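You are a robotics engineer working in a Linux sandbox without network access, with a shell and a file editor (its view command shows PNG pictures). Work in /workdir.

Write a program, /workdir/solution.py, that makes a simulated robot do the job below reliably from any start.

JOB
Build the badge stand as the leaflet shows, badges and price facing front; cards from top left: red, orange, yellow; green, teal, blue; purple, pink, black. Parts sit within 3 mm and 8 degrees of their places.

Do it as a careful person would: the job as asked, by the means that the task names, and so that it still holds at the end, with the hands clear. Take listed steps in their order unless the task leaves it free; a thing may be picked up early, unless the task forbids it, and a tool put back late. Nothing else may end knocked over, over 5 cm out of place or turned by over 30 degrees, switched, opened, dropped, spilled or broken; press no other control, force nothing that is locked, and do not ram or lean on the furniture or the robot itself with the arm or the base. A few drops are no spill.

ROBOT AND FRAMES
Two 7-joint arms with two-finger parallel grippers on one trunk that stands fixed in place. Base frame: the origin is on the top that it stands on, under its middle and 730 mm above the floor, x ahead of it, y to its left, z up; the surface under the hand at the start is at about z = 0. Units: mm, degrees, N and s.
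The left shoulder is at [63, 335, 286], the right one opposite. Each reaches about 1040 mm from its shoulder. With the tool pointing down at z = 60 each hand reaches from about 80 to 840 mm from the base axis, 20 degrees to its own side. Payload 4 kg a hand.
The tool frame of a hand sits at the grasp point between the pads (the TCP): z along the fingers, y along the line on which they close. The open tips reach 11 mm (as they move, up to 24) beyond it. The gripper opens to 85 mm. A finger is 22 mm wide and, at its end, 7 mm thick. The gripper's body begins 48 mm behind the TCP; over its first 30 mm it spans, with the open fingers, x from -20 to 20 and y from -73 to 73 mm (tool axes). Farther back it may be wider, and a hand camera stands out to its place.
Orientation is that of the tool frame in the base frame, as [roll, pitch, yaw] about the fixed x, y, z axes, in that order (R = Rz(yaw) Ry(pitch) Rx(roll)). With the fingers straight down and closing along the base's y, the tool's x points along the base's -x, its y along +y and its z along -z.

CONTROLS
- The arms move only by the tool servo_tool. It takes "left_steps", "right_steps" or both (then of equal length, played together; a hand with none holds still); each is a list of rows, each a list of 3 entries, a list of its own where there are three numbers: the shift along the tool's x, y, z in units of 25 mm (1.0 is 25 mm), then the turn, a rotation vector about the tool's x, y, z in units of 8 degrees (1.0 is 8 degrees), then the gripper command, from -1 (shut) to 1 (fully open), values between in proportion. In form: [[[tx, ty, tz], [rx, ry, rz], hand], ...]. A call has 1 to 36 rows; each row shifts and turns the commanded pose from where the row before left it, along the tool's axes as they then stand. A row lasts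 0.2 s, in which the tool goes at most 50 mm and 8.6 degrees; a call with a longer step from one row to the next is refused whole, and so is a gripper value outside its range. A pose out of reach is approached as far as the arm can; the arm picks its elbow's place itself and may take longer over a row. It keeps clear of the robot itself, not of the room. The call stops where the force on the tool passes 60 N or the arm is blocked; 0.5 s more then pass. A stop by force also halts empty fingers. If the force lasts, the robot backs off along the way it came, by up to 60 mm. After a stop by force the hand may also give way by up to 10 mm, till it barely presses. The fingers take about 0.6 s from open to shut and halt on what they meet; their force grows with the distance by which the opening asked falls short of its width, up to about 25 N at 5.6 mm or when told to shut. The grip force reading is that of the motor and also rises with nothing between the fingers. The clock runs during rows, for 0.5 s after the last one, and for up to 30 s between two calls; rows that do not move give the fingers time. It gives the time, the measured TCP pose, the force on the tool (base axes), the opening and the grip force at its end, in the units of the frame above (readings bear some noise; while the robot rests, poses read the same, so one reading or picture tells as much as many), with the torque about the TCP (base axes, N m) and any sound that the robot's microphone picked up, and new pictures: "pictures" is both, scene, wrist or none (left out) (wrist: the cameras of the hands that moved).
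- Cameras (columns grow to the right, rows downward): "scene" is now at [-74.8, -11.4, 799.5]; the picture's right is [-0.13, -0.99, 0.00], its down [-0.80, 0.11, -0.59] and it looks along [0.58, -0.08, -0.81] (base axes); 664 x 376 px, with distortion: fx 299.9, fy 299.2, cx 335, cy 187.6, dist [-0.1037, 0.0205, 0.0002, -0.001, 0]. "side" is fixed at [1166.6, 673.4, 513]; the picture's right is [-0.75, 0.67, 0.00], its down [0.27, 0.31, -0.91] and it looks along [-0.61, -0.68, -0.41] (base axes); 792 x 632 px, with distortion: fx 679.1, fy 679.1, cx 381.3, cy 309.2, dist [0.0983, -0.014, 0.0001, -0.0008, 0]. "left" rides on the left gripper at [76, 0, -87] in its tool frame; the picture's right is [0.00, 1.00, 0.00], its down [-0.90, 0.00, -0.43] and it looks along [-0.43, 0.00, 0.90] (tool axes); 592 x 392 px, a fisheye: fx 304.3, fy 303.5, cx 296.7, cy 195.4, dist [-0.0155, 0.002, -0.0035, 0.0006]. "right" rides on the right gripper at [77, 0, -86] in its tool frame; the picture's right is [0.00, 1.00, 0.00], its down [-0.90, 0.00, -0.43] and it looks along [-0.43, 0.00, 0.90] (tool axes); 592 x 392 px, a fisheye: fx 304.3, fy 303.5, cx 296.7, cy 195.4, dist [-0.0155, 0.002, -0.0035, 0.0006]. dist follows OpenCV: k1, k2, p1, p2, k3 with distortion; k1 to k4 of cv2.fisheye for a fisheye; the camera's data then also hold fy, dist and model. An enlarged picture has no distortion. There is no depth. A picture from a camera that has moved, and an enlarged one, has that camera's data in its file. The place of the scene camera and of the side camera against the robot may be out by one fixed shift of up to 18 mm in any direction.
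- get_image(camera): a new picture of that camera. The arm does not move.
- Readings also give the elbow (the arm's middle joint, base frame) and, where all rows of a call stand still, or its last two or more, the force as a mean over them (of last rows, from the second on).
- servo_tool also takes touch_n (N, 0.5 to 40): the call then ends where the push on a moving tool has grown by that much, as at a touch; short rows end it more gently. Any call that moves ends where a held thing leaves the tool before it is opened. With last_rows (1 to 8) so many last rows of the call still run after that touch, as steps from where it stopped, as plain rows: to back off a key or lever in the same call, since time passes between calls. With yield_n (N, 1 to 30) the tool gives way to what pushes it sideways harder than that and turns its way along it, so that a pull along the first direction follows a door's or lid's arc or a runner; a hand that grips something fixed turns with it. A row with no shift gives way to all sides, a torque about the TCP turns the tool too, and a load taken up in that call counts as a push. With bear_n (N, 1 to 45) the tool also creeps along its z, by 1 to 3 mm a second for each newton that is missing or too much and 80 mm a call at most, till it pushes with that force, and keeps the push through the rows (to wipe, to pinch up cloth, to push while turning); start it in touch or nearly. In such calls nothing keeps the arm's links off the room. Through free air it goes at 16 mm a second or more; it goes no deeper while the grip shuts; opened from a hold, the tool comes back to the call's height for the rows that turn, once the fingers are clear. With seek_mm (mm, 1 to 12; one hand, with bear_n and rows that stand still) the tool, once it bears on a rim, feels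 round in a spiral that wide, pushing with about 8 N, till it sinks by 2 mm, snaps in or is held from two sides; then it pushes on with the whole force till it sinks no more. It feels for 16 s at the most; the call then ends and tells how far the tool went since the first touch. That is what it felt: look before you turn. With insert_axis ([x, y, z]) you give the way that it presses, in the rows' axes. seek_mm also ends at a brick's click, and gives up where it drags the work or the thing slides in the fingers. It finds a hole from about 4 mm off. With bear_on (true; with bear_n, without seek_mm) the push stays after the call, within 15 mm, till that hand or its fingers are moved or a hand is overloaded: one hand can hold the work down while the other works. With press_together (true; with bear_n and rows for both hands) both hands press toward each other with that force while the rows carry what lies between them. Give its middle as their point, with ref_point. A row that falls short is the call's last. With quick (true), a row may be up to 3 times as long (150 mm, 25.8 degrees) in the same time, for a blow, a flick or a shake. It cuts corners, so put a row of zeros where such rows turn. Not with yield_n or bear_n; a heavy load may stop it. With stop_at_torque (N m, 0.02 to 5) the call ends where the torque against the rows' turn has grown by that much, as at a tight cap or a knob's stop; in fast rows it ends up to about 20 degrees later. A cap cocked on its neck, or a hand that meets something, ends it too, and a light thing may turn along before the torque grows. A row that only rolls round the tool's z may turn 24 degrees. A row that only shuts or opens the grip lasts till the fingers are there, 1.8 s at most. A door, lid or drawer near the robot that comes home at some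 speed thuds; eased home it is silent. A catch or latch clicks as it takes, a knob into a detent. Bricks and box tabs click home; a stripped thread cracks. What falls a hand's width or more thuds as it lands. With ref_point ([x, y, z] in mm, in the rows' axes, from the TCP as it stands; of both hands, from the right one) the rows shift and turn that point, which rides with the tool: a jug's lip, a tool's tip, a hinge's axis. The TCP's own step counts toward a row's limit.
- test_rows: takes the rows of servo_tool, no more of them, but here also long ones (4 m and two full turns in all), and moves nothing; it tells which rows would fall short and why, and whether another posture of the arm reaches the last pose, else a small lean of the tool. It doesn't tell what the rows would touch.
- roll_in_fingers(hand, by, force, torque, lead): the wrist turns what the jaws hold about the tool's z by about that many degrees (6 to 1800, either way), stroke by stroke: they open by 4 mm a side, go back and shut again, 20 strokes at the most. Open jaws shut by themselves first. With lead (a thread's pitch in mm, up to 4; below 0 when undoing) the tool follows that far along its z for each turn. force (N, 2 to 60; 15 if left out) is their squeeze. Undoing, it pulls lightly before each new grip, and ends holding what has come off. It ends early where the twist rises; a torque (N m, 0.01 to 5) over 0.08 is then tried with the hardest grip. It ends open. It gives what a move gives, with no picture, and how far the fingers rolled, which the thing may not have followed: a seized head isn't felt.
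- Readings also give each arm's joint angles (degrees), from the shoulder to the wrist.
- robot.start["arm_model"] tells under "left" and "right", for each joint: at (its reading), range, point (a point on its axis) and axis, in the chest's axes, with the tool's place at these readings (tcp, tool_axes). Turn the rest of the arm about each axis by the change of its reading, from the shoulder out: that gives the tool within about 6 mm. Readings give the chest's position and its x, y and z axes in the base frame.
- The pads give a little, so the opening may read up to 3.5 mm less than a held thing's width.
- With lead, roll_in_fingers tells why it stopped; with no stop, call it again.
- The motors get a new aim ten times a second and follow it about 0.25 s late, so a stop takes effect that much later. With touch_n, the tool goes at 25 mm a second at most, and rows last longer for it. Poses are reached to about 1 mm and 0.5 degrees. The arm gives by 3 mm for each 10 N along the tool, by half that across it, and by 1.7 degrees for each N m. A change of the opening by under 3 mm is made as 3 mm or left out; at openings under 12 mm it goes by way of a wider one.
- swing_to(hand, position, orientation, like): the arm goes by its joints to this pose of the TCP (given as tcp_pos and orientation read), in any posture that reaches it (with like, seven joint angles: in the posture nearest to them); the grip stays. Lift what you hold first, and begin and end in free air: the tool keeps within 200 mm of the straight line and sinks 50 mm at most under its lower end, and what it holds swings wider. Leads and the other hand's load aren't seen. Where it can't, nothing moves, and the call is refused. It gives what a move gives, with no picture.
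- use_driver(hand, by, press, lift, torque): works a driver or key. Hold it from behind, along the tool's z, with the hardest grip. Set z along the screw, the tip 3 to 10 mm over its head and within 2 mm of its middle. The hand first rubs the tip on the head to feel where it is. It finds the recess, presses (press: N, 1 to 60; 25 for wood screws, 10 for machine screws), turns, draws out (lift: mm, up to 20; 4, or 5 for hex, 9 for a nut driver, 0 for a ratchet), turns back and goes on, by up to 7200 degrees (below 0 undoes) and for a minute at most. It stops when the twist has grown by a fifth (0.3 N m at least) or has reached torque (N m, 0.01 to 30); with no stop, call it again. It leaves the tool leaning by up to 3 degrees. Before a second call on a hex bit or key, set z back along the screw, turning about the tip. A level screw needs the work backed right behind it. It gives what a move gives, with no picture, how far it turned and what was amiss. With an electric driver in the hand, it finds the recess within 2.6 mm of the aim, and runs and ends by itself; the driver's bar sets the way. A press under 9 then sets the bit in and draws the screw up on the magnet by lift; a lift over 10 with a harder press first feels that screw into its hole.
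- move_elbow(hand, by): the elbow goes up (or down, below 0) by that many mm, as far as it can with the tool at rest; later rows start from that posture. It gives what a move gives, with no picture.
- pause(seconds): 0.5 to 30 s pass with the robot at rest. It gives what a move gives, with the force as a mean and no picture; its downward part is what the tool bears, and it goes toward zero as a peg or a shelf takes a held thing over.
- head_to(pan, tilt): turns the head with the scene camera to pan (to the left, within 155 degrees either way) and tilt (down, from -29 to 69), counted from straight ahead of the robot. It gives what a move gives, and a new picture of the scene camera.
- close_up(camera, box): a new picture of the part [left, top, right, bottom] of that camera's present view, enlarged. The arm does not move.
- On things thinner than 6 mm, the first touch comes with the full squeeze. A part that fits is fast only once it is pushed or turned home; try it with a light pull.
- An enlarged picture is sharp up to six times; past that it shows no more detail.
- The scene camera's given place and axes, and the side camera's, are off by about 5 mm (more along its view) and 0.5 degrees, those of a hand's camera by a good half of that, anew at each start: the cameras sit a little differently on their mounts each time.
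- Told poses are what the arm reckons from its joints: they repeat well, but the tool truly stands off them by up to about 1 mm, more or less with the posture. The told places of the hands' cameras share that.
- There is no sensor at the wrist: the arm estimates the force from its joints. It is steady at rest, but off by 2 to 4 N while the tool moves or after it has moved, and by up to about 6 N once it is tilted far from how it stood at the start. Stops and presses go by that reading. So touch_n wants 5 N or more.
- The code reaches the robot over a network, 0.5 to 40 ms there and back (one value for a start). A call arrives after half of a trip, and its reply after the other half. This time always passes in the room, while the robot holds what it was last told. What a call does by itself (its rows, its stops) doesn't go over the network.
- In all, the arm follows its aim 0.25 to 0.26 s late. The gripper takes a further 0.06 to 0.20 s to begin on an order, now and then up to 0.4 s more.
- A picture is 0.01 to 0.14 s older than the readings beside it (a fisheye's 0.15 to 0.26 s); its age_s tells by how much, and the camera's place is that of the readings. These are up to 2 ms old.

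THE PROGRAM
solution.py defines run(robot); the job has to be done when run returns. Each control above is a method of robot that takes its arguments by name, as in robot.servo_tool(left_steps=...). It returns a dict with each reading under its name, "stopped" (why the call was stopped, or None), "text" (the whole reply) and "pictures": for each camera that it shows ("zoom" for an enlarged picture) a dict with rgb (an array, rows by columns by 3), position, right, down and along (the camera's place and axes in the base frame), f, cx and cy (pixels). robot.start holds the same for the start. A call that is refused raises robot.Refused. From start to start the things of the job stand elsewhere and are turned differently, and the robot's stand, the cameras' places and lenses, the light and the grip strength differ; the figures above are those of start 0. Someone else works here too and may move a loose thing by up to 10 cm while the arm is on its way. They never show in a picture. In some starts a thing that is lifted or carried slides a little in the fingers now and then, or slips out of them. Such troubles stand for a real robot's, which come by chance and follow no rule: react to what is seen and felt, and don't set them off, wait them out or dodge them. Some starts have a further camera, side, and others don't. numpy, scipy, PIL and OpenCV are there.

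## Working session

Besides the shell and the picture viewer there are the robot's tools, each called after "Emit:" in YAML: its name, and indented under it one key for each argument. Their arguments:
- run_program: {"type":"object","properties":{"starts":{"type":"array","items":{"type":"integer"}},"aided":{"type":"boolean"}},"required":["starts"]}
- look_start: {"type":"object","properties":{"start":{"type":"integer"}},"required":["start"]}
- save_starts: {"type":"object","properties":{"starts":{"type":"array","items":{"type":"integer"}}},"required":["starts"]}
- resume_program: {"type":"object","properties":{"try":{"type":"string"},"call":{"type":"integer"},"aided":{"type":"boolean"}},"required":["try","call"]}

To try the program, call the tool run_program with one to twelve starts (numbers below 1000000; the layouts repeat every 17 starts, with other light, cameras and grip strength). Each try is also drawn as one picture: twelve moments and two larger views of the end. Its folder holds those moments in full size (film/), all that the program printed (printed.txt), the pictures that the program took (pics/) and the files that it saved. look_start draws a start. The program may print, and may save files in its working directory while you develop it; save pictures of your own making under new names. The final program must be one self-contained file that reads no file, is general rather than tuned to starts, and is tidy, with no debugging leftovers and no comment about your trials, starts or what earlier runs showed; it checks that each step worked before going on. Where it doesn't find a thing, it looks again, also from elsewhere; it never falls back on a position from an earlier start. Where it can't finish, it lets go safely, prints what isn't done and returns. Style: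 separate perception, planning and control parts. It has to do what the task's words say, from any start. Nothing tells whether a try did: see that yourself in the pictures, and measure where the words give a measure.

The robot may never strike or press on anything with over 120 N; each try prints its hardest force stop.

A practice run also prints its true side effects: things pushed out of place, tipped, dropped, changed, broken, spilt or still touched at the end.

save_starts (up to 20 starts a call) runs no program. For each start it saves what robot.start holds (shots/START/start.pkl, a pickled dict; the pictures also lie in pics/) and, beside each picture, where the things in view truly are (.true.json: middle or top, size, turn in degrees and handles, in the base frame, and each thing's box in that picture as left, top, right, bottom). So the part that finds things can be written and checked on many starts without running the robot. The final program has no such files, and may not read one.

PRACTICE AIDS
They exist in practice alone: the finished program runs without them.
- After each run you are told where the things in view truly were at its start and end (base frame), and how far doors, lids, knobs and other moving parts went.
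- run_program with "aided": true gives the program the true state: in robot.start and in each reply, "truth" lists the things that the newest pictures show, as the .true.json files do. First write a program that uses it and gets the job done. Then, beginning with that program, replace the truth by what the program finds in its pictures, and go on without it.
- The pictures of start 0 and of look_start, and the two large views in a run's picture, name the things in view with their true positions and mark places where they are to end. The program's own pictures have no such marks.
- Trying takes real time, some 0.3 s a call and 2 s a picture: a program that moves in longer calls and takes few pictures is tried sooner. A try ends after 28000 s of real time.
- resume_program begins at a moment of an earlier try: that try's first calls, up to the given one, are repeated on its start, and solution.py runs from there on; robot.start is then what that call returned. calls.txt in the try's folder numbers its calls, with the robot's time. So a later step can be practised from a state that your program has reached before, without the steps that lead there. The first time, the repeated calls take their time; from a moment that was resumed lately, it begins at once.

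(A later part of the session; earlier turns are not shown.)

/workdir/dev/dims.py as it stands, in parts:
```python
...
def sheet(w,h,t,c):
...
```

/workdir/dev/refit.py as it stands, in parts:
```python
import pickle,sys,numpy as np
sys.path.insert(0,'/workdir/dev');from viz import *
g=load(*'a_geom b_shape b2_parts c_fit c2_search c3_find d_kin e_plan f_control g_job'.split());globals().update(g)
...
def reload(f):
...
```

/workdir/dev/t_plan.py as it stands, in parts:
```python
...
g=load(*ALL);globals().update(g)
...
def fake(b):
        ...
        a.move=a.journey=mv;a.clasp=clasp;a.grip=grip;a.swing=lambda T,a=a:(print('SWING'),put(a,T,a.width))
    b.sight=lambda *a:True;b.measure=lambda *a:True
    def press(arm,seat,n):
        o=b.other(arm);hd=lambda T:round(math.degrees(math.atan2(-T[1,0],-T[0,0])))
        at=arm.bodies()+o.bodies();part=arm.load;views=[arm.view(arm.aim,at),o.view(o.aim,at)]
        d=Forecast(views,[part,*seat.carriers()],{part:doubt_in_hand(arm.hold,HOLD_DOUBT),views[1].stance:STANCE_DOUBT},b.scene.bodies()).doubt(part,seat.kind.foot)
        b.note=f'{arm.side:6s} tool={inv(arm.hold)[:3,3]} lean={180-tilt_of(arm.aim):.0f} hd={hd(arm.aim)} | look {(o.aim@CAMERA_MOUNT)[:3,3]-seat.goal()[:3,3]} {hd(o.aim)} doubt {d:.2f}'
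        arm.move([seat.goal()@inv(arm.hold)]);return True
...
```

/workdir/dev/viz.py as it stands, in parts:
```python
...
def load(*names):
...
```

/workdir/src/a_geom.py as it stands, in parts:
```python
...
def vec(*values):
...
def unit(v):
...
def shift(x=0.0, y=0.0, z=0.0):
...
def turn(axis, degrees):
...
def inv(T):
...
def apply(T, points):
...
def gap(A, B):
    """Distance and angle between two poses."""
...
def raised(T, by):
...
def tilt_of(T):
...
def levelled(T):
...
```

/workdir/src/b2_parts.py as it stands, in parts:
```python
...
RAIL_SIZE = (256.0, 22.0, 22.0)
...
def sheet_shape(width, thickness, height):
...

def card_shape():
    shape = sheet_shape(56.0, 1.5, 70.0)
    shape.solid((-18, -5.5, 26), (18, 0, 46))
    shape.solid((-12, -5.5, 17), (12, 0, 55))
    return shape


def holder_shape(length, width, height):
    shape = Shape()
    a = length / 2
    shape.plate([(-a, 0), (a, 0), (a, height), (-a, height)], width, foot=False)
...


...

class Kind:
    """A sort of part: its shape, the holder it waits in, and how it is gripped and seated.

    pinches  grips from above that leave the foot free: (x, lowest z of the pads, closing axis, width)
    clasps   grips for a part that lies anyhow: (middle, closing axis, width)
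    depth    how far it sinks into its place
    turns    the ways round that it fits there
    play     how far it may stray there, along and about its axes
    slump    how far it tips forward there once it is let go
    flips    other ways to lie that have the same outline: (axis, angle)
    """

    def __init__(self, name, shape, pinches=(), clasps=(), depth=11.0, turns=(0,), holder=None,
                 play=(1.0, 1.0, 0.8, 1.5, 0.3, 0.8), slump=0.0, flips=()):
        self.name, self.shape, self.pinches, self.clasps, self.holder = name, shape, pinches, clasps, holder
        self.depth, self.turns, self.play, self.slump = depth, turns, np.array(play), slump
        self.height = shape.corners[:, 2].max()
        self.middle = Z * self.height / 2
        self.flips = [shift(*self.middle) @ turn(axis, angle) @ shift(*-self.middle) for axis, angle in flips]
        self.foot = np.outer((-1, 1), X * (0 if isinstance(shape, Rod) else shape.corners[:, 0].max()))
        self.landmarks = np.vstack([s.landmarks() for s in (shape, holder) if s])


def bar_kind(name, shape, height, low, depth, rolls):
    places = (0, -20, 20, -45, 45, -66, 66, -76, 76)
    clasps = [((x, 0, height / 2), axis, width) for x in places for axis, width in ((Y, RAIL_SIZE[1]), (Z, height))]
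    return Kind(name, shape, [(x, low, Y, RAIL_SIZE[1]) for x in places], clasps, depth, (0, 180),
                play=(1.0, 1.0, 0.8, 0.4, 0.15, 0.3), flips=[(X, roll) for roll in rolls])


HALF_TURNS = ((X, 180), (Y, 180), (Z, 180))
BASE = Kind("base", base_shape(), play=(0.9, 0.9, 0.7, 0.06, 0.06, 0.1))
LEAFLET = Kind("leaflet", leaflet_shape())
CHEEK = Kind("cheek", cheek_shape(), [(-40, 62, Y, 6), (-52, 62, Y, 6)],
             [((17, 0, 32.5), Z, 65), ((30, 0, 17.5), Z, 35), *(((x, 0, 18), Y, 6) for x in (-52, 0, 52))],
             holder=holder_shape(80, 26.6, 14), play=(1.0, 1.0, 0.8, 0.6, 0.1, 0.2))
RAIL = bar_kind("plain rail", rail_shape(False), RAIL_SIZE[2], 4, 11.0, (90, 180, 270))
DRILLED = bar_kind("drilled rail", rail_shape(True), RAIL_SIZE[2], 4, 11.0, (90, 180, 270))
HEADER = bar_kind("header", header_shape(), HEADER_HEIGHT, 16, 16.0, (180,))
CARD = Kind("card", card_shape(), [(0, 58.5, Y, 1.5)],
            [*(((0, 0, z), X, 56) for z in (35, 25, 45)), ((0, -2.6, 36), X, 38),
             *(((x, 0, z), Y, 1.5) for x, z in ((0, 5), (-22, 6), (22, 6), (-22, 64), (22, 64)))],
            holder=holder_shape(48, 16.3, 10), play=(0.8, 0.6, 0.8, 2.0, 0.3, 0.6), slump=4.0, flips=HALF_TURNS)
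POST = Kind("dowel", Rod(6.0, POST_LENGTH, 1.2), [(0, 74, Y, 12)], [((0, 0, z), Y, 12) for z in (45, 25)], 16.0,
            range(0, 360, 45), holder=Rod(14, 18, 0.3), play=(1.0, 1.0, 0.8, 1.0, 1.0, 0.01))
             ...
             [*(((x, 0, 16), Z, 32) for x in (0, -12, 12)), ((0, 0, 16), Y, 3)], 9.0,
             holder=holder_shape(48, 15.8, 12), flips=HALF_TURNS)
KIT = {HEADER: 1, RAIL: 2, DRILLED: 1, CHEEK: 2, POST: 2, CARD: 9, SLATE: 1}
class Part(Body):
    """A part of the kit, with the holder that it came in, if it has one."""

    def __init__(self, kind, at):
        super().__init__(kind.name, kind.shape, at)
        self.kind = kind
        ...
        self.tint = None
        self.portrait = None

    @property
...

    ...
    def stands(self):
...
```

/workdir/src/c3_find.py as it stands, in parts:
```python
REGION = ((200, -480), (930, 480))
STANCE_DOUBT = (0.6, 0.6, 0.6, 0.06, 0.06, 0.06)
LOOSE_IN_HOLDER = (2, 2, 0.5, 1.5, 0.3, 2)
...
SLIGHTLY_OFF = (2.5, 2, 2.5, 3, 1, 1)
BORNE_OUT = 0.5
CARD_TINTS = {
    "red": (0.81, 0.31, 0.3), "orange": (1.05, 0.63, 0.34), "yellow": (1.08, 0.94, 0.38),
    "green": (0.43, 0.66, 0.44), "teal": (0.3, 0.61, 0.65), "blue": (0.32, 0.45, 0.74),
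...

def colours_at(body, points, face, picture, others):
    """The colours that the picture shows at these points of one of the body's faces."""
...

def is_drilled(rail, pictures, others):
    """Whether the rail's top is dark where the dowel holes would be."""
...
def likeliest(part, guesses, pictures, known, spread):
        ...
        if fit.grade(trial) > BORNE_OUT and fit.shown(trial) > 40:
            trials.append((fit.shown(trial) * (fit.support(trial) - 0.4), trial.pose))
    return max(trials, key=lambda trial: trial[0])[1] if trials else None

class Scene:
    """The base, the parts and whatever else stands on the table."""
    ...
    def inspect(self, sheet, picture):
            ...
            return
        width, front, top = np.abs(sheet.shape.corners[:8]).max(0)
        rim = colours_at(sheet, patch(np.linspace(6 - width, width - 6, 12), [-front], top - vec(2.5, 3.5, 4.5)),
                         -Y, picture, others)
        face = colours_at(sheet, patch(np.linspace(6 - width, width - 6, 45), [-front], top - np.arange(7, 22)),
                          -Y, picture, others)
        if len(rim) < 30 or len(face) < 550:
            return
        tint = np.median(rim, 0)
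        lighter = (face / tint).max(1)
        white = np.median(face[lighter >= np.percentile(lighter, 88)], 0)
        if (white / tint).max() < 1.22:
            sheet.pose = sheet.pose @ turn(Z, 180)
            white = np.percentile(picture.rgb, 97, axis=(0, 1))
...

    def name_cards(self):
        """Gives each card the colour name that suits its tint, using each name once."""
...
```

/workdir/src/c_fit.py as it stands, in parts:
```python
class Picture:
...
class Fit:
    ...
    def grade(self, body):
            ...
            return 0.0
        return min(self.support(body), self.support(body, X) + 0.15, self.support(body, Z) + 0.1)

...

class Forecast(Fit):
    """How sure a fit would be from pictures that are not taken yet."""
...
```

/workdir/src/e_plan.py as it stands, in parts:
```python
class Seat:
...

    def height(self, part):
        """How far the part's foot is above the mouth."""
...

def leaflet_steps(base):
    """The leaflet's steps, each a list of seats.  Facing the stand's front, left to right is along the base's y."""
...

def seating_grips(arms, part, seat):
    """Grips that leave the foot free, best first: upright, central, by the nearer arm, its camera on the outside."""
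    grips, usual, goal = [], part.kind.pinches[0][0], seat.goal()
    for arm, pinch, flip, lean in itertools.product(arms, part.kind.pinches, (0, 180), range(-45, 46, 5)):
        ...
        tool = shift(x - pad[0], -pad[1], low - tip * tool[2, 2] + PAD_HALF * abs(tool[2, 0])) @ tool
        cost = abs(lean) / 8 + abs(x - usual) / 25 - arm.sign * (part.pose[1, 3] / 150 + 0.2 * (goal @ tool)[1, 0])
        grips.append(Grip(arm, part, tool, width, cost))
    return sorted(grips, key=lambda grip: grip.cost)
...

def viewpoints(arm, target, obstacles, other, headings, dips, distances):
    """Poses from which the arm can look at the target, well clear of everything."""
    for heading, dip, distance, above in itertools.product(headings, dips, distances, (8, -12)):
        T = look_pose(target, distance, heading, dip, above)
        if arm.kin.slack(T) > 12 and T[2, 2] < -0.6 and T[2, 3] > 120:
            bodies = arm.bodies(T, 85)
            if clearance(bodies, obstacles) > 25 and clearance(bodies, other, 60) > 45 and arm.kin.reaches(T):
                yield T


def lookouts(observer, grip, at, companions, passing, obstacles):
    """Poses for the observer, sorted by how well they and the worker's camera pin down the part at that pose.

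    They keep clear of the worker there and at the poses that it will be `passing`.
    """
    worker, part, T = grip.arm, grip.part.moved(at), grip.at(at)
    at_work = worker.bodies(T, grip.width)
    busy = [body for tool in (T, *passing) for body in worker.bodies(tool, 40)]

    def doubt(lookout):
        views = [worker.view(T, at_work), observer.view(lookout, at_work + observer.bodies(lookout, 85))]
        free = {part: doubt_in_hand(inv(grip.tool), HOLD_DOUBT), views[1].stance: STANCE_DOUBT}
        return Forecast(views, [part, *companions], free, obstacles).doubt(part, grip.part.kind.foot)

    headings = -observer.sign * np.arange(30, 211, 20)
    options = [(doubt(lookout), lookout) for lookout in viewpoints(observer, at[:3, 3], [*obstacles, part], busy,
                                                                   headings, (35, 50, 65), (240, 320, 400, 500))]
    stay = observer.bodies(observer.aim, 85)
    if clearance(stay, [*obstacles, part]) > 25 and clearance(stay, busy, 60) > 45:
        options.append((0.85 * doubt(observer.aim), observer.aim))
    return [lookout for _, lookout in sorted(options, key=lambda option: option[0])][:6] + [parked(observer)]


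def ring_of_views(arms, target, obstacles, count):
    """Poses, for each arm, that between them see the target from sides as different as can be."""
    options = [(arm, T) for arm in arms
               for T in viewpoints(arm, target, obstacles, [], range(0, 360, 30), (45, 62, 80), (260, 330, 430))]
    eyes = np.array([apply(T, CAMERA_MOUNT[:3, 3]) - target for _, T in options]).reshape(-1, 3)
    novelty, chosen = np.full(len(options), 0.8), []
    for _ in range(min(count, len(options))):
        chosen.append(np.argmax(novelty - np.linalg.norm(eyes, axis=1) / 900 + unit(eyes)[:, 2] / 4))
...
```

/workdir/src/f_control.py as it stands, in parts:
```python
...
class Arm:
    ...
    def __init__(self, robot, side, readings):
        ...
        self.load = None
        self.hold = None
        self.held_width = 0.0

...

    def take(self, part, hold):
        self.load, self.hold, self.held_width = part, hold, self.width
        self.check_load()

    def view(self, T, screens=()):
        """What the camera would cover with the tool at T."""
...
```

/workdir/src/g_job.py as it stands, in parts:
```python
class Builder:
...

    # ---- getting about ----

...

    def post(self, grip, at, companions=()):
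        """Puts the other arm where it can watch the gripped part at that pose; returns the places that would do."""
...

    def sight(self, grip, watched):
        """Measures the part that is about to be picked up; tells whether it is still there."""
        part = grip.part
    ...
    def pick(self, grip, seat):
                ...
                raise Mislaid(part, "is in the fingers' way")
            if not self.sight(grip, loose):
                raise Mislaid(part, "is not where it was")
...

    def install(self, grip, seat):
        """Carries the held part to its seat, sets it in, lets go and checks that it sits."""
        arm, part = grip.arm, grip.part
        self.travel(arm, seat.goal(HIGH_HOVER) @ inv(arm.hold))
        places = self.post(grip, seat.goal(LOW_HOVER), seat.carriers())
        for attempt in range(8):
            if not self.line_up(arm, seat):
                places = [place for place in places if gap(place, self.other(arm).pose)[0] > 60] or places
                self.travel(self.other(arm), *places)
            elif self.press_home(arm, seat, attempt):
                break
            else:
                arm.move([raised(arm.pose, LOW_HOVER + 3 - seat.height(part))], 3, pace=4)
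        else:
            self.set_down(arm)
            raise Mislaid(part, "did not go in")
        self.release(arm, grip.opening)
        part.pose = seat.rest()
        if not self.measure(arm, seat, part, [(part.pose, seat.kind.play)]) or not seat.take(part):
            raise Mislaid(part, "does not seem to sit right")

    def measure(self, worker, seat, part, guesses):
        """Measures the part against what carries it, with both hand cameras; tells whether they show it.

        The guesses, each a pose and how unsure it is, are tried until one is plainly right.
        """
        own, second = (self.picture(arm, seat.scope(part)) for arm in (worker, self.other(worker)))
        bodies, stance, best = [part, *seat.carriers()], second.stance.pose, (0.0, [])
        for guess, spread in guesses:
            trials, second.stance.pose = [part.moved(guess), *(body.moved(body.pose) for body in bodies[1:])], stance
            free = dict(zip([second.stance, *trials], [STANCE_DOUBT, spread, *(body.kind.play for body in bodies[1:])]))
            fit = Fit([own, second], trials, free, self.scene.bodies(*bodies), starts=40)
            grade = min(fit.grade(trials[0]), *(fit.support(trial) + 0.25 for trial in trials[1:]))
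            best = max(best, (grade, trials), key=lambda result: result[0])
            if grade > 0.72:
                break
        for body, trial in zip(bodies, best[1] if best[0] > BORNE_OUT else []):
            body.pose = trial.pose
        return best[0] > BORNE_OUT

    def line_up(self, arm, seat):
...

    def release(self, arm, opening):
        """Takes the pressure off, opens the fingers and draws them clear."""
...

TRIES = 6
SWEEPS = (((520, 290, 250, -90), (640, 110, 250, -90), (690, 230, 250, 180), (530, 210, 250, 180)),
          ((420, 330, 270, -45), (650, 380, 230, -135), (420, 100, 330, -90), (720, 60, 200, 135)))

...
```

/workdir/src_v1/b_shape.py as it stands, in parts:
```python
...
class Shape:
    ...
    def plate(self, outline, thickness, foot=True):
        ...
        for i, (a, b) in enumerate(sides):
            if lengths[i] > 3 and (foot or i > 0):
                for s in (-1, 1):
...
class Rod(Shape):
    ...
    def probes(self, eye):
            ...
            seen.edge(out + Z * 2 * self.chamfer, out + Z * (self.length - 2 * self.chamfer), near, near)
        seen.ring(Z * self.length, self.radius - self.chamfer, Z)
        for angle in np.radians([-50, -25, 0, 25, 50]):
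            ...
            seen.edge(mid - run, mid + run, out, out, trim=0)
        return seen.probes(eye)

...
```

View /tmp/m.png

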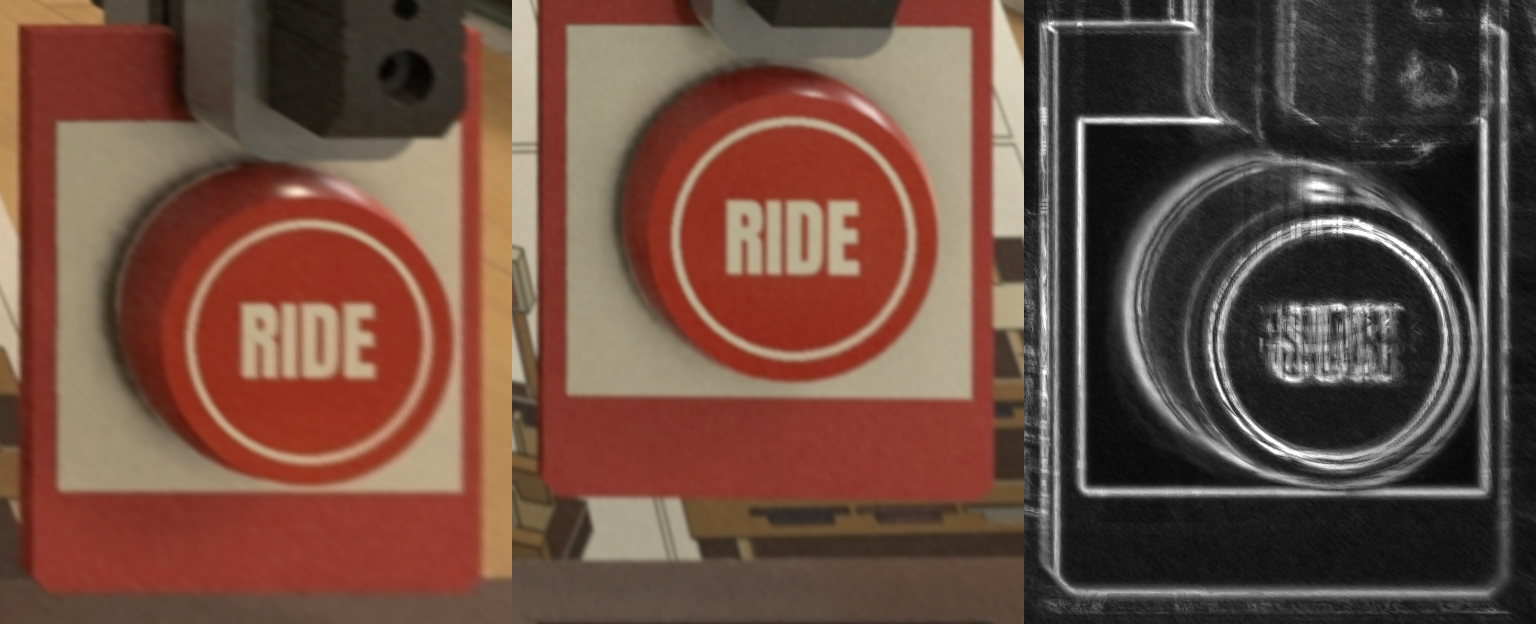

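```bash
cd /workdir && cp -r src src_014 && cat > /tmp/ed.py <<'E'
def sub(path, old, new, count=1):
    s=open(path).read()
    assert s.count(old)>=1, (path, old[:60])
    assert count!=1 or s.count(old)==1, ('multiple', path, old[:60])
    open(path,'w').write(s.replace(old,new))
def between(path, start, end, new):
    s=open(path).read()
    i=s.index(start); j=s.index(end,i+1) if end else len(s)
    open(path,'w').write(s[:i]+new+s[j:])
E
cp /tmp/ed.py dev/ed.py; cat > /tmp/e1.py <<'E'
import sys;sys.path.insert(0,'/workdir/dev');from ed import *
p='src/b_shape.py'
sub(p,"if lengths[i] > 3 and","if lengths[i] > 2 and")
between(p,"        seen.ring(Z * self.length, self.radius - self.chamfer, Z)","        return seen.probes(eye)",'''        for end, outward in ((Z * self.length, Z), (Z * 0, -Z)):
            facing = unit(eye - end) @ outward
            if facing > 0.15:
                seen.ring(end, self.radius - self.chamfer, outward)
                continue
            for angle in np.radians([-50, -25, 0, 25, 50]):
                out = math.cos(angle) * near + math.sin(angle) * side
                mid = end + out * self.radius - self.chamfer * (outward if facing < -0.7 else out)
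                run = np.cross(Z, out) * 0.8
                seen.edge(mid - run, mid + run, out, out, trim=0)
''')
p='src/b2_parts.py'
between(p,"def card_shape():","def holder_shape",'''def card_shape():
    shape = sheet_shape(56.0, 1.5, 70.0)
    for a, b, face, _ in shape.frame(vec(0, -0.9, 35.9), X * 25.25, Z * 23.3, -Y):
        shape.edge(a, b, face, face)
    shape.solid((-18, -7, 26), (18, 0, 46))
    shape.solid((-12, -7, 17), (12, 0, 55))
    return shape


''')
between(p,"class Kind:","HALF_TURNS",'''class Kind:
    """A sort of part: its shape, the holder it waits in, and how it is gripped and seated.

    pinches  grips from above that leave the foot free: (x, lowest z of the pads, closing axis, width)
    clasps   grips for a part that lies anyhow: (middle, closing axis, width)
    depth    how far it sinks into its place
    turns    the ways round that it fits there
    heel     how far it is tipped to enter with one corner first
    play     how far it may stray in its place, along and about its axes
    slump    how far it tips forward there once it is let go
    flips    other ways to lie that have the same outline: (axis, angle)
    printed  the band of heights where its front is printed
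    """

    def __init__(self, name, shape, pinches=(), clasps=(), depth=11.0, turns=(0,), heel=0.0, holder=None,
                 play=(1.0, 1.0, 0.8, 1.5, 0.3, 0.8), slump=0.0, flips=(), printed=None):
        self.name, self.shape, self.pinches, self.clasps, self.holder = name, shape, pinches, clasps, holder
        self.depth, self.turns, self.heel, self.play, self.slump = depth, turns, heel, np.array(play), slump
        self.printed = printed
        self.height = shape.corners[:, 2].max()
        self.middle = Z * self.height / 2
        self.flips = [shift(*self.middle) @ turn(axis, angle) @ shift(*-self.middle) for axis, angle in flips]
        self.foot = np.outer((-1, 1), X * (0 if isinstance(shape, Rod) else shape.corners[:, 0].max()))
        self.landmarks = np.vstack([s.landmarks() for s in (shape, holder) if s])


def bar_kind(name, shape, height, lows, depth, rolls):
    places = (0, -20, 20, -45, 45, -66, 66, -76, 76)
    pinches = [(x, low, Y, RAIL_SIZE[1]) for low in lows for x in places]
    clasps = [((x, 0, height / 2), axis, width) for x in (*places, -112, 112)
              for axis, width in ((Y, RAIL_SIZE[1]), (Z, height))]
    return Kind(name, shape, pinches, clasps, depth, (0, 180),
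                play=(1.0, 1.0, 0.8, 0.4, 0.15, 0.3), flips=[(X, roll) for roll in rolls])


''')
sub(p,"holder=holder_shape(80, 26.6, 14), play","heel=1.3, holder=holder_shape(80, 26.6, 14), play")
sub(p,"RAIL_SIZE[2], 4, 11.0","RAIL_SIZE[2], (4, 11), 11.0",2)
sub(p,"HEADER_HEIGHT, 16, 16.0","HEADER_HEIGHT, (16, 26), 16.0")
sub(p,"slump=4.0, flips=HALF_TURNS)","slump=4.0,\n            flips=HALF_TURNS, printed=(30, 63))")
sub(p,"holder=holder_shape(48, 15.8, 12), flips=HALF_TURNS)","heel=1.6, holder=holder_shape(48, 15.8, 12), flips=HALF_TURNS, printed=(17, 27))")
sub(p,"        self.portrait = None\n","        self.anchor = at\n")
sub(p,'''    """A part of the kit, with the holder that it came in, if it has one."""''','''    """A part of the kit, with the holder that it came in, if it has one.

    `anchor` is where it was found or built in; later measurements start from there, so they do not drift.
    """''')

p='src/c_fit.py'
between(p,"        return min(self.support(body), self.support(body, X)","class Forecast",'''        return min(self.support(body), self.support(body, X) + 0.2, self.support(body, Z) + 0.2)

    def merit(self, body):
        """The body's edges that the pictures bear out, set against those that they do not."""
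        return sum((p.match - 0.4).sum() for p in self.sets if p.body is body)

    def doubt(self, body, points, carriers):
        """How unsure these points of the body are, at worst, each against the carrier nearest to it."""
        spreads = []
        for point in apply(body.pose, points):
            lever = np.zeros((3, len(self.cover)))
            nearest = sorted(carriers, key=lambda carrier: np.linalg.norm(carrier.pose[:3, 3] - point))[:1]
            for each, sign in zip([body, *nearest], (1, -1)):
                R, offset = each.pose[:3, :3], point - each.pose[:3, 3]
                lever[:, self.slots[each]] = sign * np.hstack([R, np.radians(np.cross(R.T, offset)).T])
            spreads.append(np.diag(lever @ self.cover @ lever.T) @ vec(1, 1, 0.3))
        return math.sqrt(max(spreads))


''')
p='src/c3_find.py'
sub(p,"STANCE_DOUBT = (0.6, 0.6, 0.6, 0.06, 0.06, 0.06)","STANCE_DOUBT = (1.0, 1.0, 1.0, 0.12, 0.12, 0.12)")
sub(p,"trials.append((fit.shown(trial) * (fit.support(trial) - 0.4), trial.pose))","trials.append((fit.merit(trial), trial.pose))")
between(p,"def colours_at(","def is_drilled",'''def in_view(body, points, face, picture, others):
    """Where these points of one of the body's faces lie in the picture, and which of them it shows."""
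    points, eye = apply(body.pose, points), picture.pose[:3, 3]
    uv = picture.project(points)
    keep = picture.holds(uv) & (unit(eye - points) @ body.pose[:3, :3] @ face > 0.3)
    for other in [o for o in others if o is not body] + picture.screens:
        keep &= ~hidden(points, eye, other, 1.5)
    return uv, keep


def colours_at(body, points, face, picture, others):
    uv, keep = in_view(body, points, face, picture, others)
    return picture.sample(uv[keep]) + 3 if keep.any() else np.zeros((0, 3))


def print_on(kind, sheet, side, picture, others):
    """From 1 to -1, how plainly the band of print shows on the front (side -1) or back of a sheet; 0 if out of view."""
    width, front, _ = np.abs(sheet.shape.corners[:8]).max(0)
    xs, zs = np.arange(7 - width, width - 7, 0.7), np.arange(*kind.printed, 0.7)
    uv, keep = in_view(sheet, patch(xs, [side * front], zs), side * Y, picture, others)
    keep = ndimage.binary_erosion(keep.reshape(len(xs), -1), iterations=3, border_value=1)
    if keep.mean() < 0.35:
        return 0.0
    face = np.log(picture.sample(uv) + 20).reshape(*keep.shape, 3)
    detail = np.abs(cv2.GaussianBlur(face, (0, 0), 0.8) - cv2.GaussianBlur(face, (0, 0), 2.4)).max(-1)
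    return float(np.tanh(2 * math.log(np.percentile(detail[keep], 92) / PRINT_CONTRAST + 1e-6)))


''')
sub(p,"BORNE_OUT = 0.5\n","BORNE_OUT = 0.5\nPRINT_CONTRAST = 0.03\n")
between(p,"        width, front, top = np.abs(sheet.shape.corners[:8]).max(0)\n        rim","    def name_cards",'''        width, front, top = np.abs(sheet.shape.corners[:8]).max(0)
        rim = colours_at(sheet, patch(np.linspace(6 - width, width - 6, 12), [-front], top - vec(2.5, 3.5, 4.5)),
                         -Y, picture, others)
        face = colours_at(sheet, patch(np.linspace(6 - width, width - 6, 45), [-front], top - np.arange(7, 22)),
                          -Y, picture, others)
        if len(rim) >= 30 and len(face) >= 550 and print_on(sheet.kind, sheet, -1, picture, others) > 0.3:
            tint = np.median(rim, 0)
            lighter = (face / tint).max(1)
            sheet.tint = tint / np.median(face[lighter >= np.percentile(lighter, 88)], 0)
            sheet.pose = levelled(sheet.pose) @ turn(X, sheet.kind.slump)

''')
E
python3 /tmp/e1.py && cat > /tmp/t.py <<'E'
import sys,glob,re;sys.path.insert(0,'dev')
from refit import *
import collections
res=collections.defaultdict(list)
def raw(kind,b,side,p,others):
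    v=print_on(kind,b,side,p,others)
    return None if v==0 else PRINT_CONTRAST*math.exp(np.arctanh(np.clip(v,-1+1e-9,1-1e-9))/2)
for run in sorted(glob.glob('runs/014_*')):
  for l in open(f'{run}/trace.txt'):
    m=re.search(r'fit(\d+) (card|price|\w+ ca?r?|\w+ |orange|yellow|purple) +s=(\S+)/',l)
    if not m or float(m[3])<.6: continue
    if int(m[1])>14 and run[-2:] not in('18','28'): continue
    pics,bodies,free,others=reload(f'{run}/f{int(m[1]):03d}.pkl')
    b=bodies[0]
    if b.kind not in(CARD,SLATE): continue
    f=Fit(pics,bodies,free,others,starts=8)
    for p in pics:
        for side in(-1,1):
            v=raw(b.kind,b,side,p,others+bodies)
            if v: res[b.kind.name,side,len(pics)].append(round(v,3))
for k,v in res.items(): print(k,len(v),sorted(v)[:12],sorted(v)[-6:])
E
python3 /tmp/t.py
```

```text
('card', -1, 1) 113 [0.119, 0.123, 0.126, 0.127, 0.128, 0.132, 0.132, 0.135, 0.138, 0.138, 0.139, 0.146] [0.292, 0.295, 0.302, 0.304, 0.307, 0.308]
('price slate', -1, 1) 17 [0.32, 0.343, 0.354, 0.369, 0.373, 0.375, 0.377, 0.395, 0.45, 0.451, 0.452, 0.456] [0.456, 0.457, 0.466, 0.47, 0.476, 0.491]
('card', -1, 2) 47 [0.209, 0.22, 0.223, 0.232, 0.232, 0.236, 0.241, 0.244, 0.25, 0.252, 0.255, 0.258] [0.35, 0.35, 0.353, 0.36, 0.369, 0.37]
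('card', 1, 2) 12 [0.012, 0.016, 0.017, 0.018, 0.021, 0.022, 0.023, 0.027, 0.027, 0.028, 0.078, 0.084] [0.023, 0.027, 0.027, 0.028, 0.078, 0.084]
('price slate', -1, 2) 5 [0.442, 0.46, 0.461, 0.463, 0.465] [0.442, 0.46, 0.461, 0.463, 0.465]
```

```bash
cd /workdir && cat > /tmp/e1.py <<'E'
import sys;sys.path.insert(0,'/workdir/dev');from ed import *
sub('src/c3_find.py',"PRINT_CONTRAST = 0.03","PRINT_CONTRAST = 0.055")
p='src/e_plan.py'
between(p,"    def height(self, part):","def leaflet_steps",'''    def entering(self, above, end):
        """The part's pose on its way in: that end of its foot leads, and it levels out below the mouth."""
        corner = self.kind.foot[int(end > 0)]
        tip = turn(Y, math.copysign(self.kind.heel, end) * np.clip((above + 7) / 3.5, 0, 1))
        return self.goal(above) @ shift(*corner) @ tip @ shift(*-corner)

    def height(self, part):
        """How far the lower end of the part's foot is above the mouth."""
        return apply(inv(self.goal(0)) @ part.pose, self.kind.foot)[:, 2].min()

    def miss(self, at, above=None):
        """How far the worse end of the foot of a part at that pose is from its goal, along each axis."""
        return np.abs(apply(inv(self.goal(above)) @ at, self.kind.foot) - self.kind.foot).max(0)

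    def take(self, part):
        """Counts the part as built in if it sits here within the tolerance, and tells whether it does."""
        for at in (part.pose @ turn(Z, angle) for angle in self.kind.turns):
            if np.linalg.norm(self.miss(at)) < SEATED_MM and tilt_of(inv(self.rest()) @ at) < SEATED_DEGREES:
                self.part, part.pose, part.anchor = part, at, at
                return True
        return False

    def scopes(self, part):
        """For each carrier, points round the bits of it and of the part that are to meet."""
        mouth, scopes = self.goal(0), []
        for carrier in self.carriers():
            middle, reach = 0 * X, np.abs(self.kind.shape.corners).max(0) + 32
            if len(self.bearers) > 1:
                middle, reach = apply(inv(mouth), carrier.middle) * X, vec(45, 45, 60)
            points = apply(inv(mouth), np.vstack([part.corners(), carrier.corners()]))
            scopes.append(apply(mouth, np.clip(points, middle - reach, middle + reach)))
        return scopes


''')
sub(p,'''    grips, usual, goal = [], part.kind.pinches[0][0], seat.goal()''','''    grips, usual, goal = [], part.kind.pinches[0], seat.goal()''')
sub(p,'''        cost = abs(lean) / 8 + abs(x - usual) / 25 - arm.sign * (part.pose[1, 3] / 150 + 0.2 * (goal @ tool)[1, 0])
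''','''        cost = abs(lean) / 8 + abs(x - usual[0]) / 25 + (low - usual[1]) / 3
        cost -= arm.sign * (part.pose[1, 3] / 150 + 0.2 * (goal @ tool)[1, 0])
''')
between(p,"def viewpoints(","def ring_of_views",'''def viewpoints(arm, target, obstacles, other, headings, dips, distances):
    """Poses from which the arm can look at the target, well clear of everything."""
    for heading, dip, distance, above in itertools.product(headings, dips, distances, (8, -12)):
        T = look_pose(target, distance, heading, dip, above)
        if arm.kin.slack(T) > 12 and T[2, 2] < -0.6 and T[2, 3] > 70 and arm.kin.reaches(T):
            bodies = arm.bodies(T, 85)
            if clearance(bodies, obstacles) > 25 and clearance(bodies, other, 60) > 45:
                yield T


class Lookouts:
    """The places from which one arm can watch the other hold a part at a given pose.

    They keep clear of the worker there and at the poses that it will be `passing`.
    """

    def __init__(self, observer, grip, at, carriers, passing, obstacles):
        self.observer, self.grip, self.carriers, self.obstacles = observer, grip, list(carriers), obstacles
        self.part, self.spent = grip.part.moved(at), []
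        worker, T = grip.arm, grip.at(at)
        at_work = worker.bodies(T, grip.width)
        busy = [body for tool in (T, *passing) for body in worker.bodies(tool, 40)]
        self.own = worker.view(T, at_work)
        self.places = list(viewpoints(observer, at[:3, 3], [*obstacles, self.part], busy,
                                      -observer.sign * np.arange(30, 211, 20), (24, 36, 50, 65), (240, 320, 400, 500)))
        stay = observer.bodies(observer.aim, 85)
        if clearance(stay, [*obstacles, self.part]) > 25 and clearance(stay, busy, 60) > 45:
            self.places.append(observer.aim)
        self.view = lambda place: observer.view(place, at_work + observer.bodies(place, 85))

    def doubt(self, places):
        """How unsure the part's foot would be against its carriers after a look from each of the places."""
        views = [self.own, *map(self.view, places)]
        free = {self.part: doubt_in_hand(inv(self.grip.tool), HOLD_DOUBT)}
        free.update({carrier: carrier.kind.play for carrier in self.carriers})
        free.update({view.stance: STANCE_DOUBT for view in views[not self.carriers:]})
        forecast = Forecast(views, [self.part, *self.carriers], free, self.obstacles)
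        return forecast.doubt(self.part, self.grip.part.kind.foot, self.carriers)

    def best(self, used=()):
        """The places that add most to those used; one that has been tried in vain counts for less."""

        def cost(place):
            stays = max(gap(place, self.observer.aim)) < 3
            stale = sum(gap(place, spent)[0] < 70 for spent in self.spent)
            return self.doubt([*used, place]) * (0.9 if stays else 1) * (1 + 0.25 * stale)

        fresh = [place for place in self.places if all(gap(place, other)[0] > 70 for other in used)]
        return sorted(fresh, key=cost)[:6]


''')
p='src/f_control.py'
sub(p,"        self.hold = None\n","        self.hold = self.grasp = None\n")
sub(p,"self.load, self.hold, self.held_width = part, hold, self.width","self.load, self.hold, self.grasp, self.held_width = part, hold, hold, self.width")
sub(p,'''    def take(self, part, hold):
''','''    def take(self, part, hold):
        """`grasp` is how the part was gripped, `hold` how it was last seen to lie in the hand."""
''')
p='src/g_job.py'
sub(p,'''    # ---- getting about ----''','''    def close_ups(self, arm, scopes):
        """A close-up of each group of points, all from where the arm stands."""
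        pictures = [self.picture(arm, points) for points in scopes]
        for picture in pictures:
            picture.stance = pictures[0].stance
        return pictures

    # ---- getting about ----''')
between(p,"    def post(self","    def sight(",'''    def post(self, grip, at, carriers=()):
        """Puts the other arm where it can watch the gripped part at that pose; returns all the places that would do."""
        observer = self.other(grip.arm)
        observer.opening = 85.0
        passing = [grip.at(raised(T, 60)) for T in (at, grip.part.pose)]
        lookouts = Lookouts(observer, grip, at, carriers, passing, self.scene.bodies(grip.part))
        self.travel(observer, *lookouts.best(), parked(observer))
        return lookouts

''')
sub(p,'''        """Measures the part that is about to be picked up; tells whether it is still there."""''','''        """Measures the part that is about to be picked up; tells whether the pictures show it there."""''')
sub(p,"            if not self.sight(grip, loose):","            if not self.sight(grip, loose) and loose:")
between(p,"    def install(self","    def release(",'''    def install(self, grip, seat):
        """Carries the held part to its seat, sets it in, lets go and checks that it sits."""
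        arm, part = grip.arm, grip.part
        self.travel(arm, seat.goal(HIGH_HOVER) @ inv(arm.hold))
        lookouts = self.post(grip, seat.goal(LOW_HOVER), seat.carriers())
        for attempt in range(6):
            if self.line_up(arm, seat, lookouts, attempt):
                if self.press_home(arm, seat, attempt):
                    break
                arm.move([raised(arm.pose, HIGH_HOVER - seat.height(part))], 3, pace=4)
            self.travel(self.other(arm), *lookouts.best(), parked(self.other(arm)))
        else:
            self.set_down(arm)
            raise Mislaid(part, "did not go in")
        self.release(arm, grip.opening)
        part.pose = seat.rest()
        guesses = [(part.pose, seat.kind.play), (raised(part.pose, 3), seat.kind.play + SITTING_HIGH)]
        if not (measure(self.watch(arm, seat, part), part, seat.carriers(), guesses, self.scene) and seat.take(part)):
            raise Mislaid(part, "does not seem to sit right")

    def watch(self, worker, seat, part):
        """Close-ups by both hand cameras of where the part meets its seat."""
        return [picture for arm in (worker, self.other(worker)) for picture in self.close_ups(arm, seat.scopes(part))]

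    def line_up(self, arm, seat, lookouts, attempt):
        """Brings the held part right over its seat, even if it slid in the fingers; tells whether it could be seen.

        The last measurement is made from as many places as it takes to be sure.
        """
        part, observer, seen = arm.load, self.other(arm), True
        for step in range(5):
            pictures, used = self.watch(arm, seat, part), [observer.aim]
            while (step or not seen) and len(used) < 3 and lookouts.doubt(used) > SURE * 0.7 ** attempt:
                if self.reach(observer, *lookouts.best(used)) is None:
                    break
                used.append(observer.aim)
                pictures += self.close_ups(observer, seat.scopes(part))
            seen = measure(pictures, part, seat.carriers(), held_poses(arm), self.scene)
            if seen:
                arm.correct(inv(arm.pose) @ part.pose)
                if step and (seat.miss(part.pose, LOW_HOVER) < (1.5, 1.5, 2.0)).all():
                    break
                arm.creep(seat.goal(LOW_HOVER) @ inv(arm.hold))
            elif step:
                break
        lookouts.spent += used
        return seen

    def press_home(self, arm, seat, attempt):
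        """Lowers the part into its seat, feeling about wherever it stalls; tells whether it is home."""
        part, back, depth = arm.load, inv(arm.hold), seat.kind.depth
        level = seat.height(part)
        for _ in range(3):
            heights = np.arange(-depth - 0.1, min(level, LOW_HOVER) - 0.5, 1.3)[::-1]
            arm.follow([seat.entering(h, back[0, 3]) @ back for h in heights], 2, touch_n=6)
            level = seat.height(part)
            if level < 1.3 - depth:
                break
            arm.follow([seat.entering(max(level + z, -depth), back[0, 3]) @ shift(x, y) @ back
                        for x, y, z in rosette(min(1.4 + 0.3 * attempt, 2.4))], touch_n=11)
            level, stalled = seat.height(part), level
            if level > stalled - 1.2:
                break
        return seat.height(part) + depth < (1.5 if attempt < 2 else 3.0)

''')
sub(p,"TRIES = 6\n","TRIES = 6\nSURE = 0.3\n")
p='src/f_control.py'
sub(p,'''    def view(self, T, screens=()):''','''    def correct(self, hold):
        """Takes in a measured hold; one that is far from the grasp shows that the part has slid."""
        distance, angle = gap(hold @ shift(*self.load.kind.middle), self.grasp @ shift(*self.load.kind.middle))
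        self.hold, self.grasp = hold, hold if distance > 3 or angle > 2 else self.grasp

    def view(self, T, screens=()):''')
p='src/e_plan.py'
sub(p,"def seating_grips(",'''def held_poses(arm):
    """Where the load may be, each with how unsure that is: as it was gripped, slid down, or swung about the pads."""
    slides = [shift(z=-by) @ arm.pose for by in (4, 10)]
    swings = [arm.pose @ shift(z=12) @ turn(Y, angle) @ shift(z=-12) for angle in (-6, 6)]
    return [(arm.pose @ arm.grasp, doubt_in_hand(arm.grasp, HOLD_DOUBT)),
            *((tool @ arm.grasp, doubt_in_hand(arm.grasp, SLID_DOUBT)) for tool in slides + swings)]


def rosette(radius):
    """Offsets that pass through the middle in every direction while they sink a little."""
    steps = np.arange(1, 37)
    out = radius * np.sin(steps * math.pi / 3)
    way = np.radians(90 + 10 * steps)
    return zip(out * np.cos(way), out * np.sin(way), np.maximum(0.5 - 0.5 * steps, -1.5 - steps / 36))


def seating_grips(''')
p='src/c3_find.py'
sub(p,"class Scene:",'''def measure(pictures, part, carriers, guesses, scene):
    """Measures the part against what carries it; tells whether the pictures show it.

    Each guess is a pose and how unsure it is; the first stands unless another is plainly better.
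    """
    stances = {picture.stance: picture.stance.pose for picture in pictures}
    results = []
    for guess, spread in guesses:
        for stance, given in stances.items():
            stance.pose = given
        trials = [part.moved(guess), *(carrier.moved(carrier.anchor) for carrier in carriers)]
        free = dict(zip(trials, [spread, *(carrier.kind.play for carrier in carriers)]))
        free.update(dict.fromkeys(stances, STANCE_DOUBT))
        fit = Fit(pictures, trials, free, scene.bodies(part, *carriers), starts=32)
        grade = min([fit.grade(trials[0]), *(fit.support(trial) + 0.25 for trial in trials[1:])])
        merit = sum(map(fit.merit, trials)) - (2 + 0.02 * fit.shown(trials[0])) * bool(results)
        results.append((merit, grade, trials))
        if len(results) > 1 and results[0][0] > merit and results[0][1] > 0.7:
            break
    _, grade, trials = max(results, key=lambda result: result[0])
    for body, trial in zip([part, *carriers], trials if grade > BORNE_OUT else []):
        body.pose = trial.pose
    return grade > BORNE_OUT


class Scene:''')
sub(p,"BORNE_OUT = 0.5\n","SITTING_HIGH = (0.5, 0.5, 2.2, 0, 1, 0)\nBORNE_OUT = 0.5\n")
p='dev/t_plan.py'
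s=open(p).read()
s=s.replace("b.sight=lambda *a:True;b.measure=lambda *a:True","b.sight=lambda *a:True;g['measure']=lambda *a:True;b.close_ups=lambda *a:[]\n    lu=b.line_up\n    def line(arm,seat,L,n):\n        r=lu(arm,seat,L,n);b.look=' '.join(f'{(T@CAMERA_MOUNT)[:3,3]-seat.goal()[:3,3]} {L.doubt(L.spent[:i+1]):.2f}' for i,T in enumerate(L.spent));return r\n    b.line_up=line")
i=s.index("        at=arm.bodies()+o");j=s.index("        b.note=")
s=s[:i]+s[j:]
s=s.replace("| look {(o.aim@CAMERA_MOUNT)[:3,3]-seat.goal()[:3,3]} {hd(o.aim)} doubt {d:.2f}'","| {b.look}'")
open(p,'w').write(s)
E
python3 /tmp/e1.py && python3 dev/t_plan.py 4
```

```text
start 4 0
left cheek   left   tool=[-42.9   0.   88. ] lean=10 hd=0 | [ 140.9 -168.   112.6] 0.73 [ -88.5 -243.3  203.1] 0.51 [ 132.2 -157.6  260.1] 0.42 9.6
right cheek  left   tool=[-40.   -0.   86.4] lean=0 hd=180 | [ 140.9 -168.   112.6] 0.52 [  88.5 -243.3  203.1] 0.44 [ -88.5 -243.3  203.1] 0.40 7.7
low rail     right  tool=[-0.   0.  28.3] lean=0 hd=-90 | [-165.3  197.   321.4] 1.21 [100.  274.7 145.2] 0.93 [-208.   247.9  250.1] 0.81 9.4
middle rail  right  tool=[-0.   0.  28.3] lean=0 hd=-90 | [ -0.  292.3 145.2] 1.43 [-100.   274.7  145.2] 1.20 [100.  274.7 145.2] 1.08 8.7
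top rail     right  tool=[-0.   0.  28.3] lean=0 hd=-90 | [187.9 223.9 145.2] 1.14 [-100.   274.7  145.2] 0.97 [-125.   343.4  177.7] 0.92 8.2
red card     left   tool=[ 0.   0.  82.8] lean=2 hd=-90 | [ 188.4 -223.9  145.1] 0.68 [ -74.5 -206.   112.6] 0.49 [  75.5 -206.   112.6] 0.43 7.2
orange card  left   tool=[-0.   0.  82.8] lean=2 hd=-90 | [ 166.9 -198.3  203.1] 0.68 [ -74.5 -206.   112.6] 0.48 [ 165.8 -197.   321.4] 0.44 6.3
yellow card  left   tool=[ 0.   0.  82.8] lean=2 hd=-90 | [ 188.4 -223.9  145.1] 0.67 [ -74.5 -206.   112.6] 0.52 [ -99.5 -274.7  145.1] 0.47 7.5
green card   left   tool=[ 0.   0.  82.8] lean=2 hd=-90 | [ 166.9 -198.3  203.1] 0.69 [ -74.5 -206.   112.6] 0.50 [  75.5 -206.   112.6] 0.44 8.1
teal card    left   tool=[-0.   0.  82.8] lean=2 hd=-90 | [ 166.9 -198.3  203.1] 0.70 [ -74.5 -206.   112.6] 0.51 [ -87.4 -241.6  321.4] 0.48 7.0
blue card    left   tool=[ 0.   0.  82.8] lean=2 hd=-90 | [ -87.4 -303.6  321.4] 0.92 [ 100.5 -274.7  145.1] 0.78 [ -87.4 -241.6  321.4] 0.68 6.0
purple card  left   tool=[ 0.   0.  82.8] lean=2 hd=-90 | [ -74.5 -206.   112.6] 0.73 [  75.5 -206.   112.6] 0.54 [-165.9 -198.3  203.1] 0.46 7.6
pink card    left   tool=[-0.   0.  82.8] lean=2 hd=-90 | [ -99.5 -274.7  145.1] 0.86 [  75.5 -206.   112.6] 0.72 [ -87.4 -241.6  321.4] 0.64 7.2
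black card   left   tool=[ 0.   0.  82.8] lean=2 hd=-90 | [ -87.4 -303.6  321.4] 0.92 [ 100.5 -274.7  145.1] 0.78 [ -87.4 -241.6  321.4] 0.68 5.3
left dowel   left   tool=[ 0.  -0.  98.5] lean=0 hd=180 | [ -75.  -206.   117.6] 0.47 [  75.  -206.   117.6] 0.40 [ 187.9 -223.9  150.2] 0.38 7.5
right dowel  left   tool=[ 0.  -0.  98.5] lean=0 hd=180 | [ -75.  -206.   117.6] 0.49 [  75.  -206.   117.6] 0.45 [-100.  -274.7  150.2] 0.42 16.1
SWING
header TROUBLE the right arm finds no way
```

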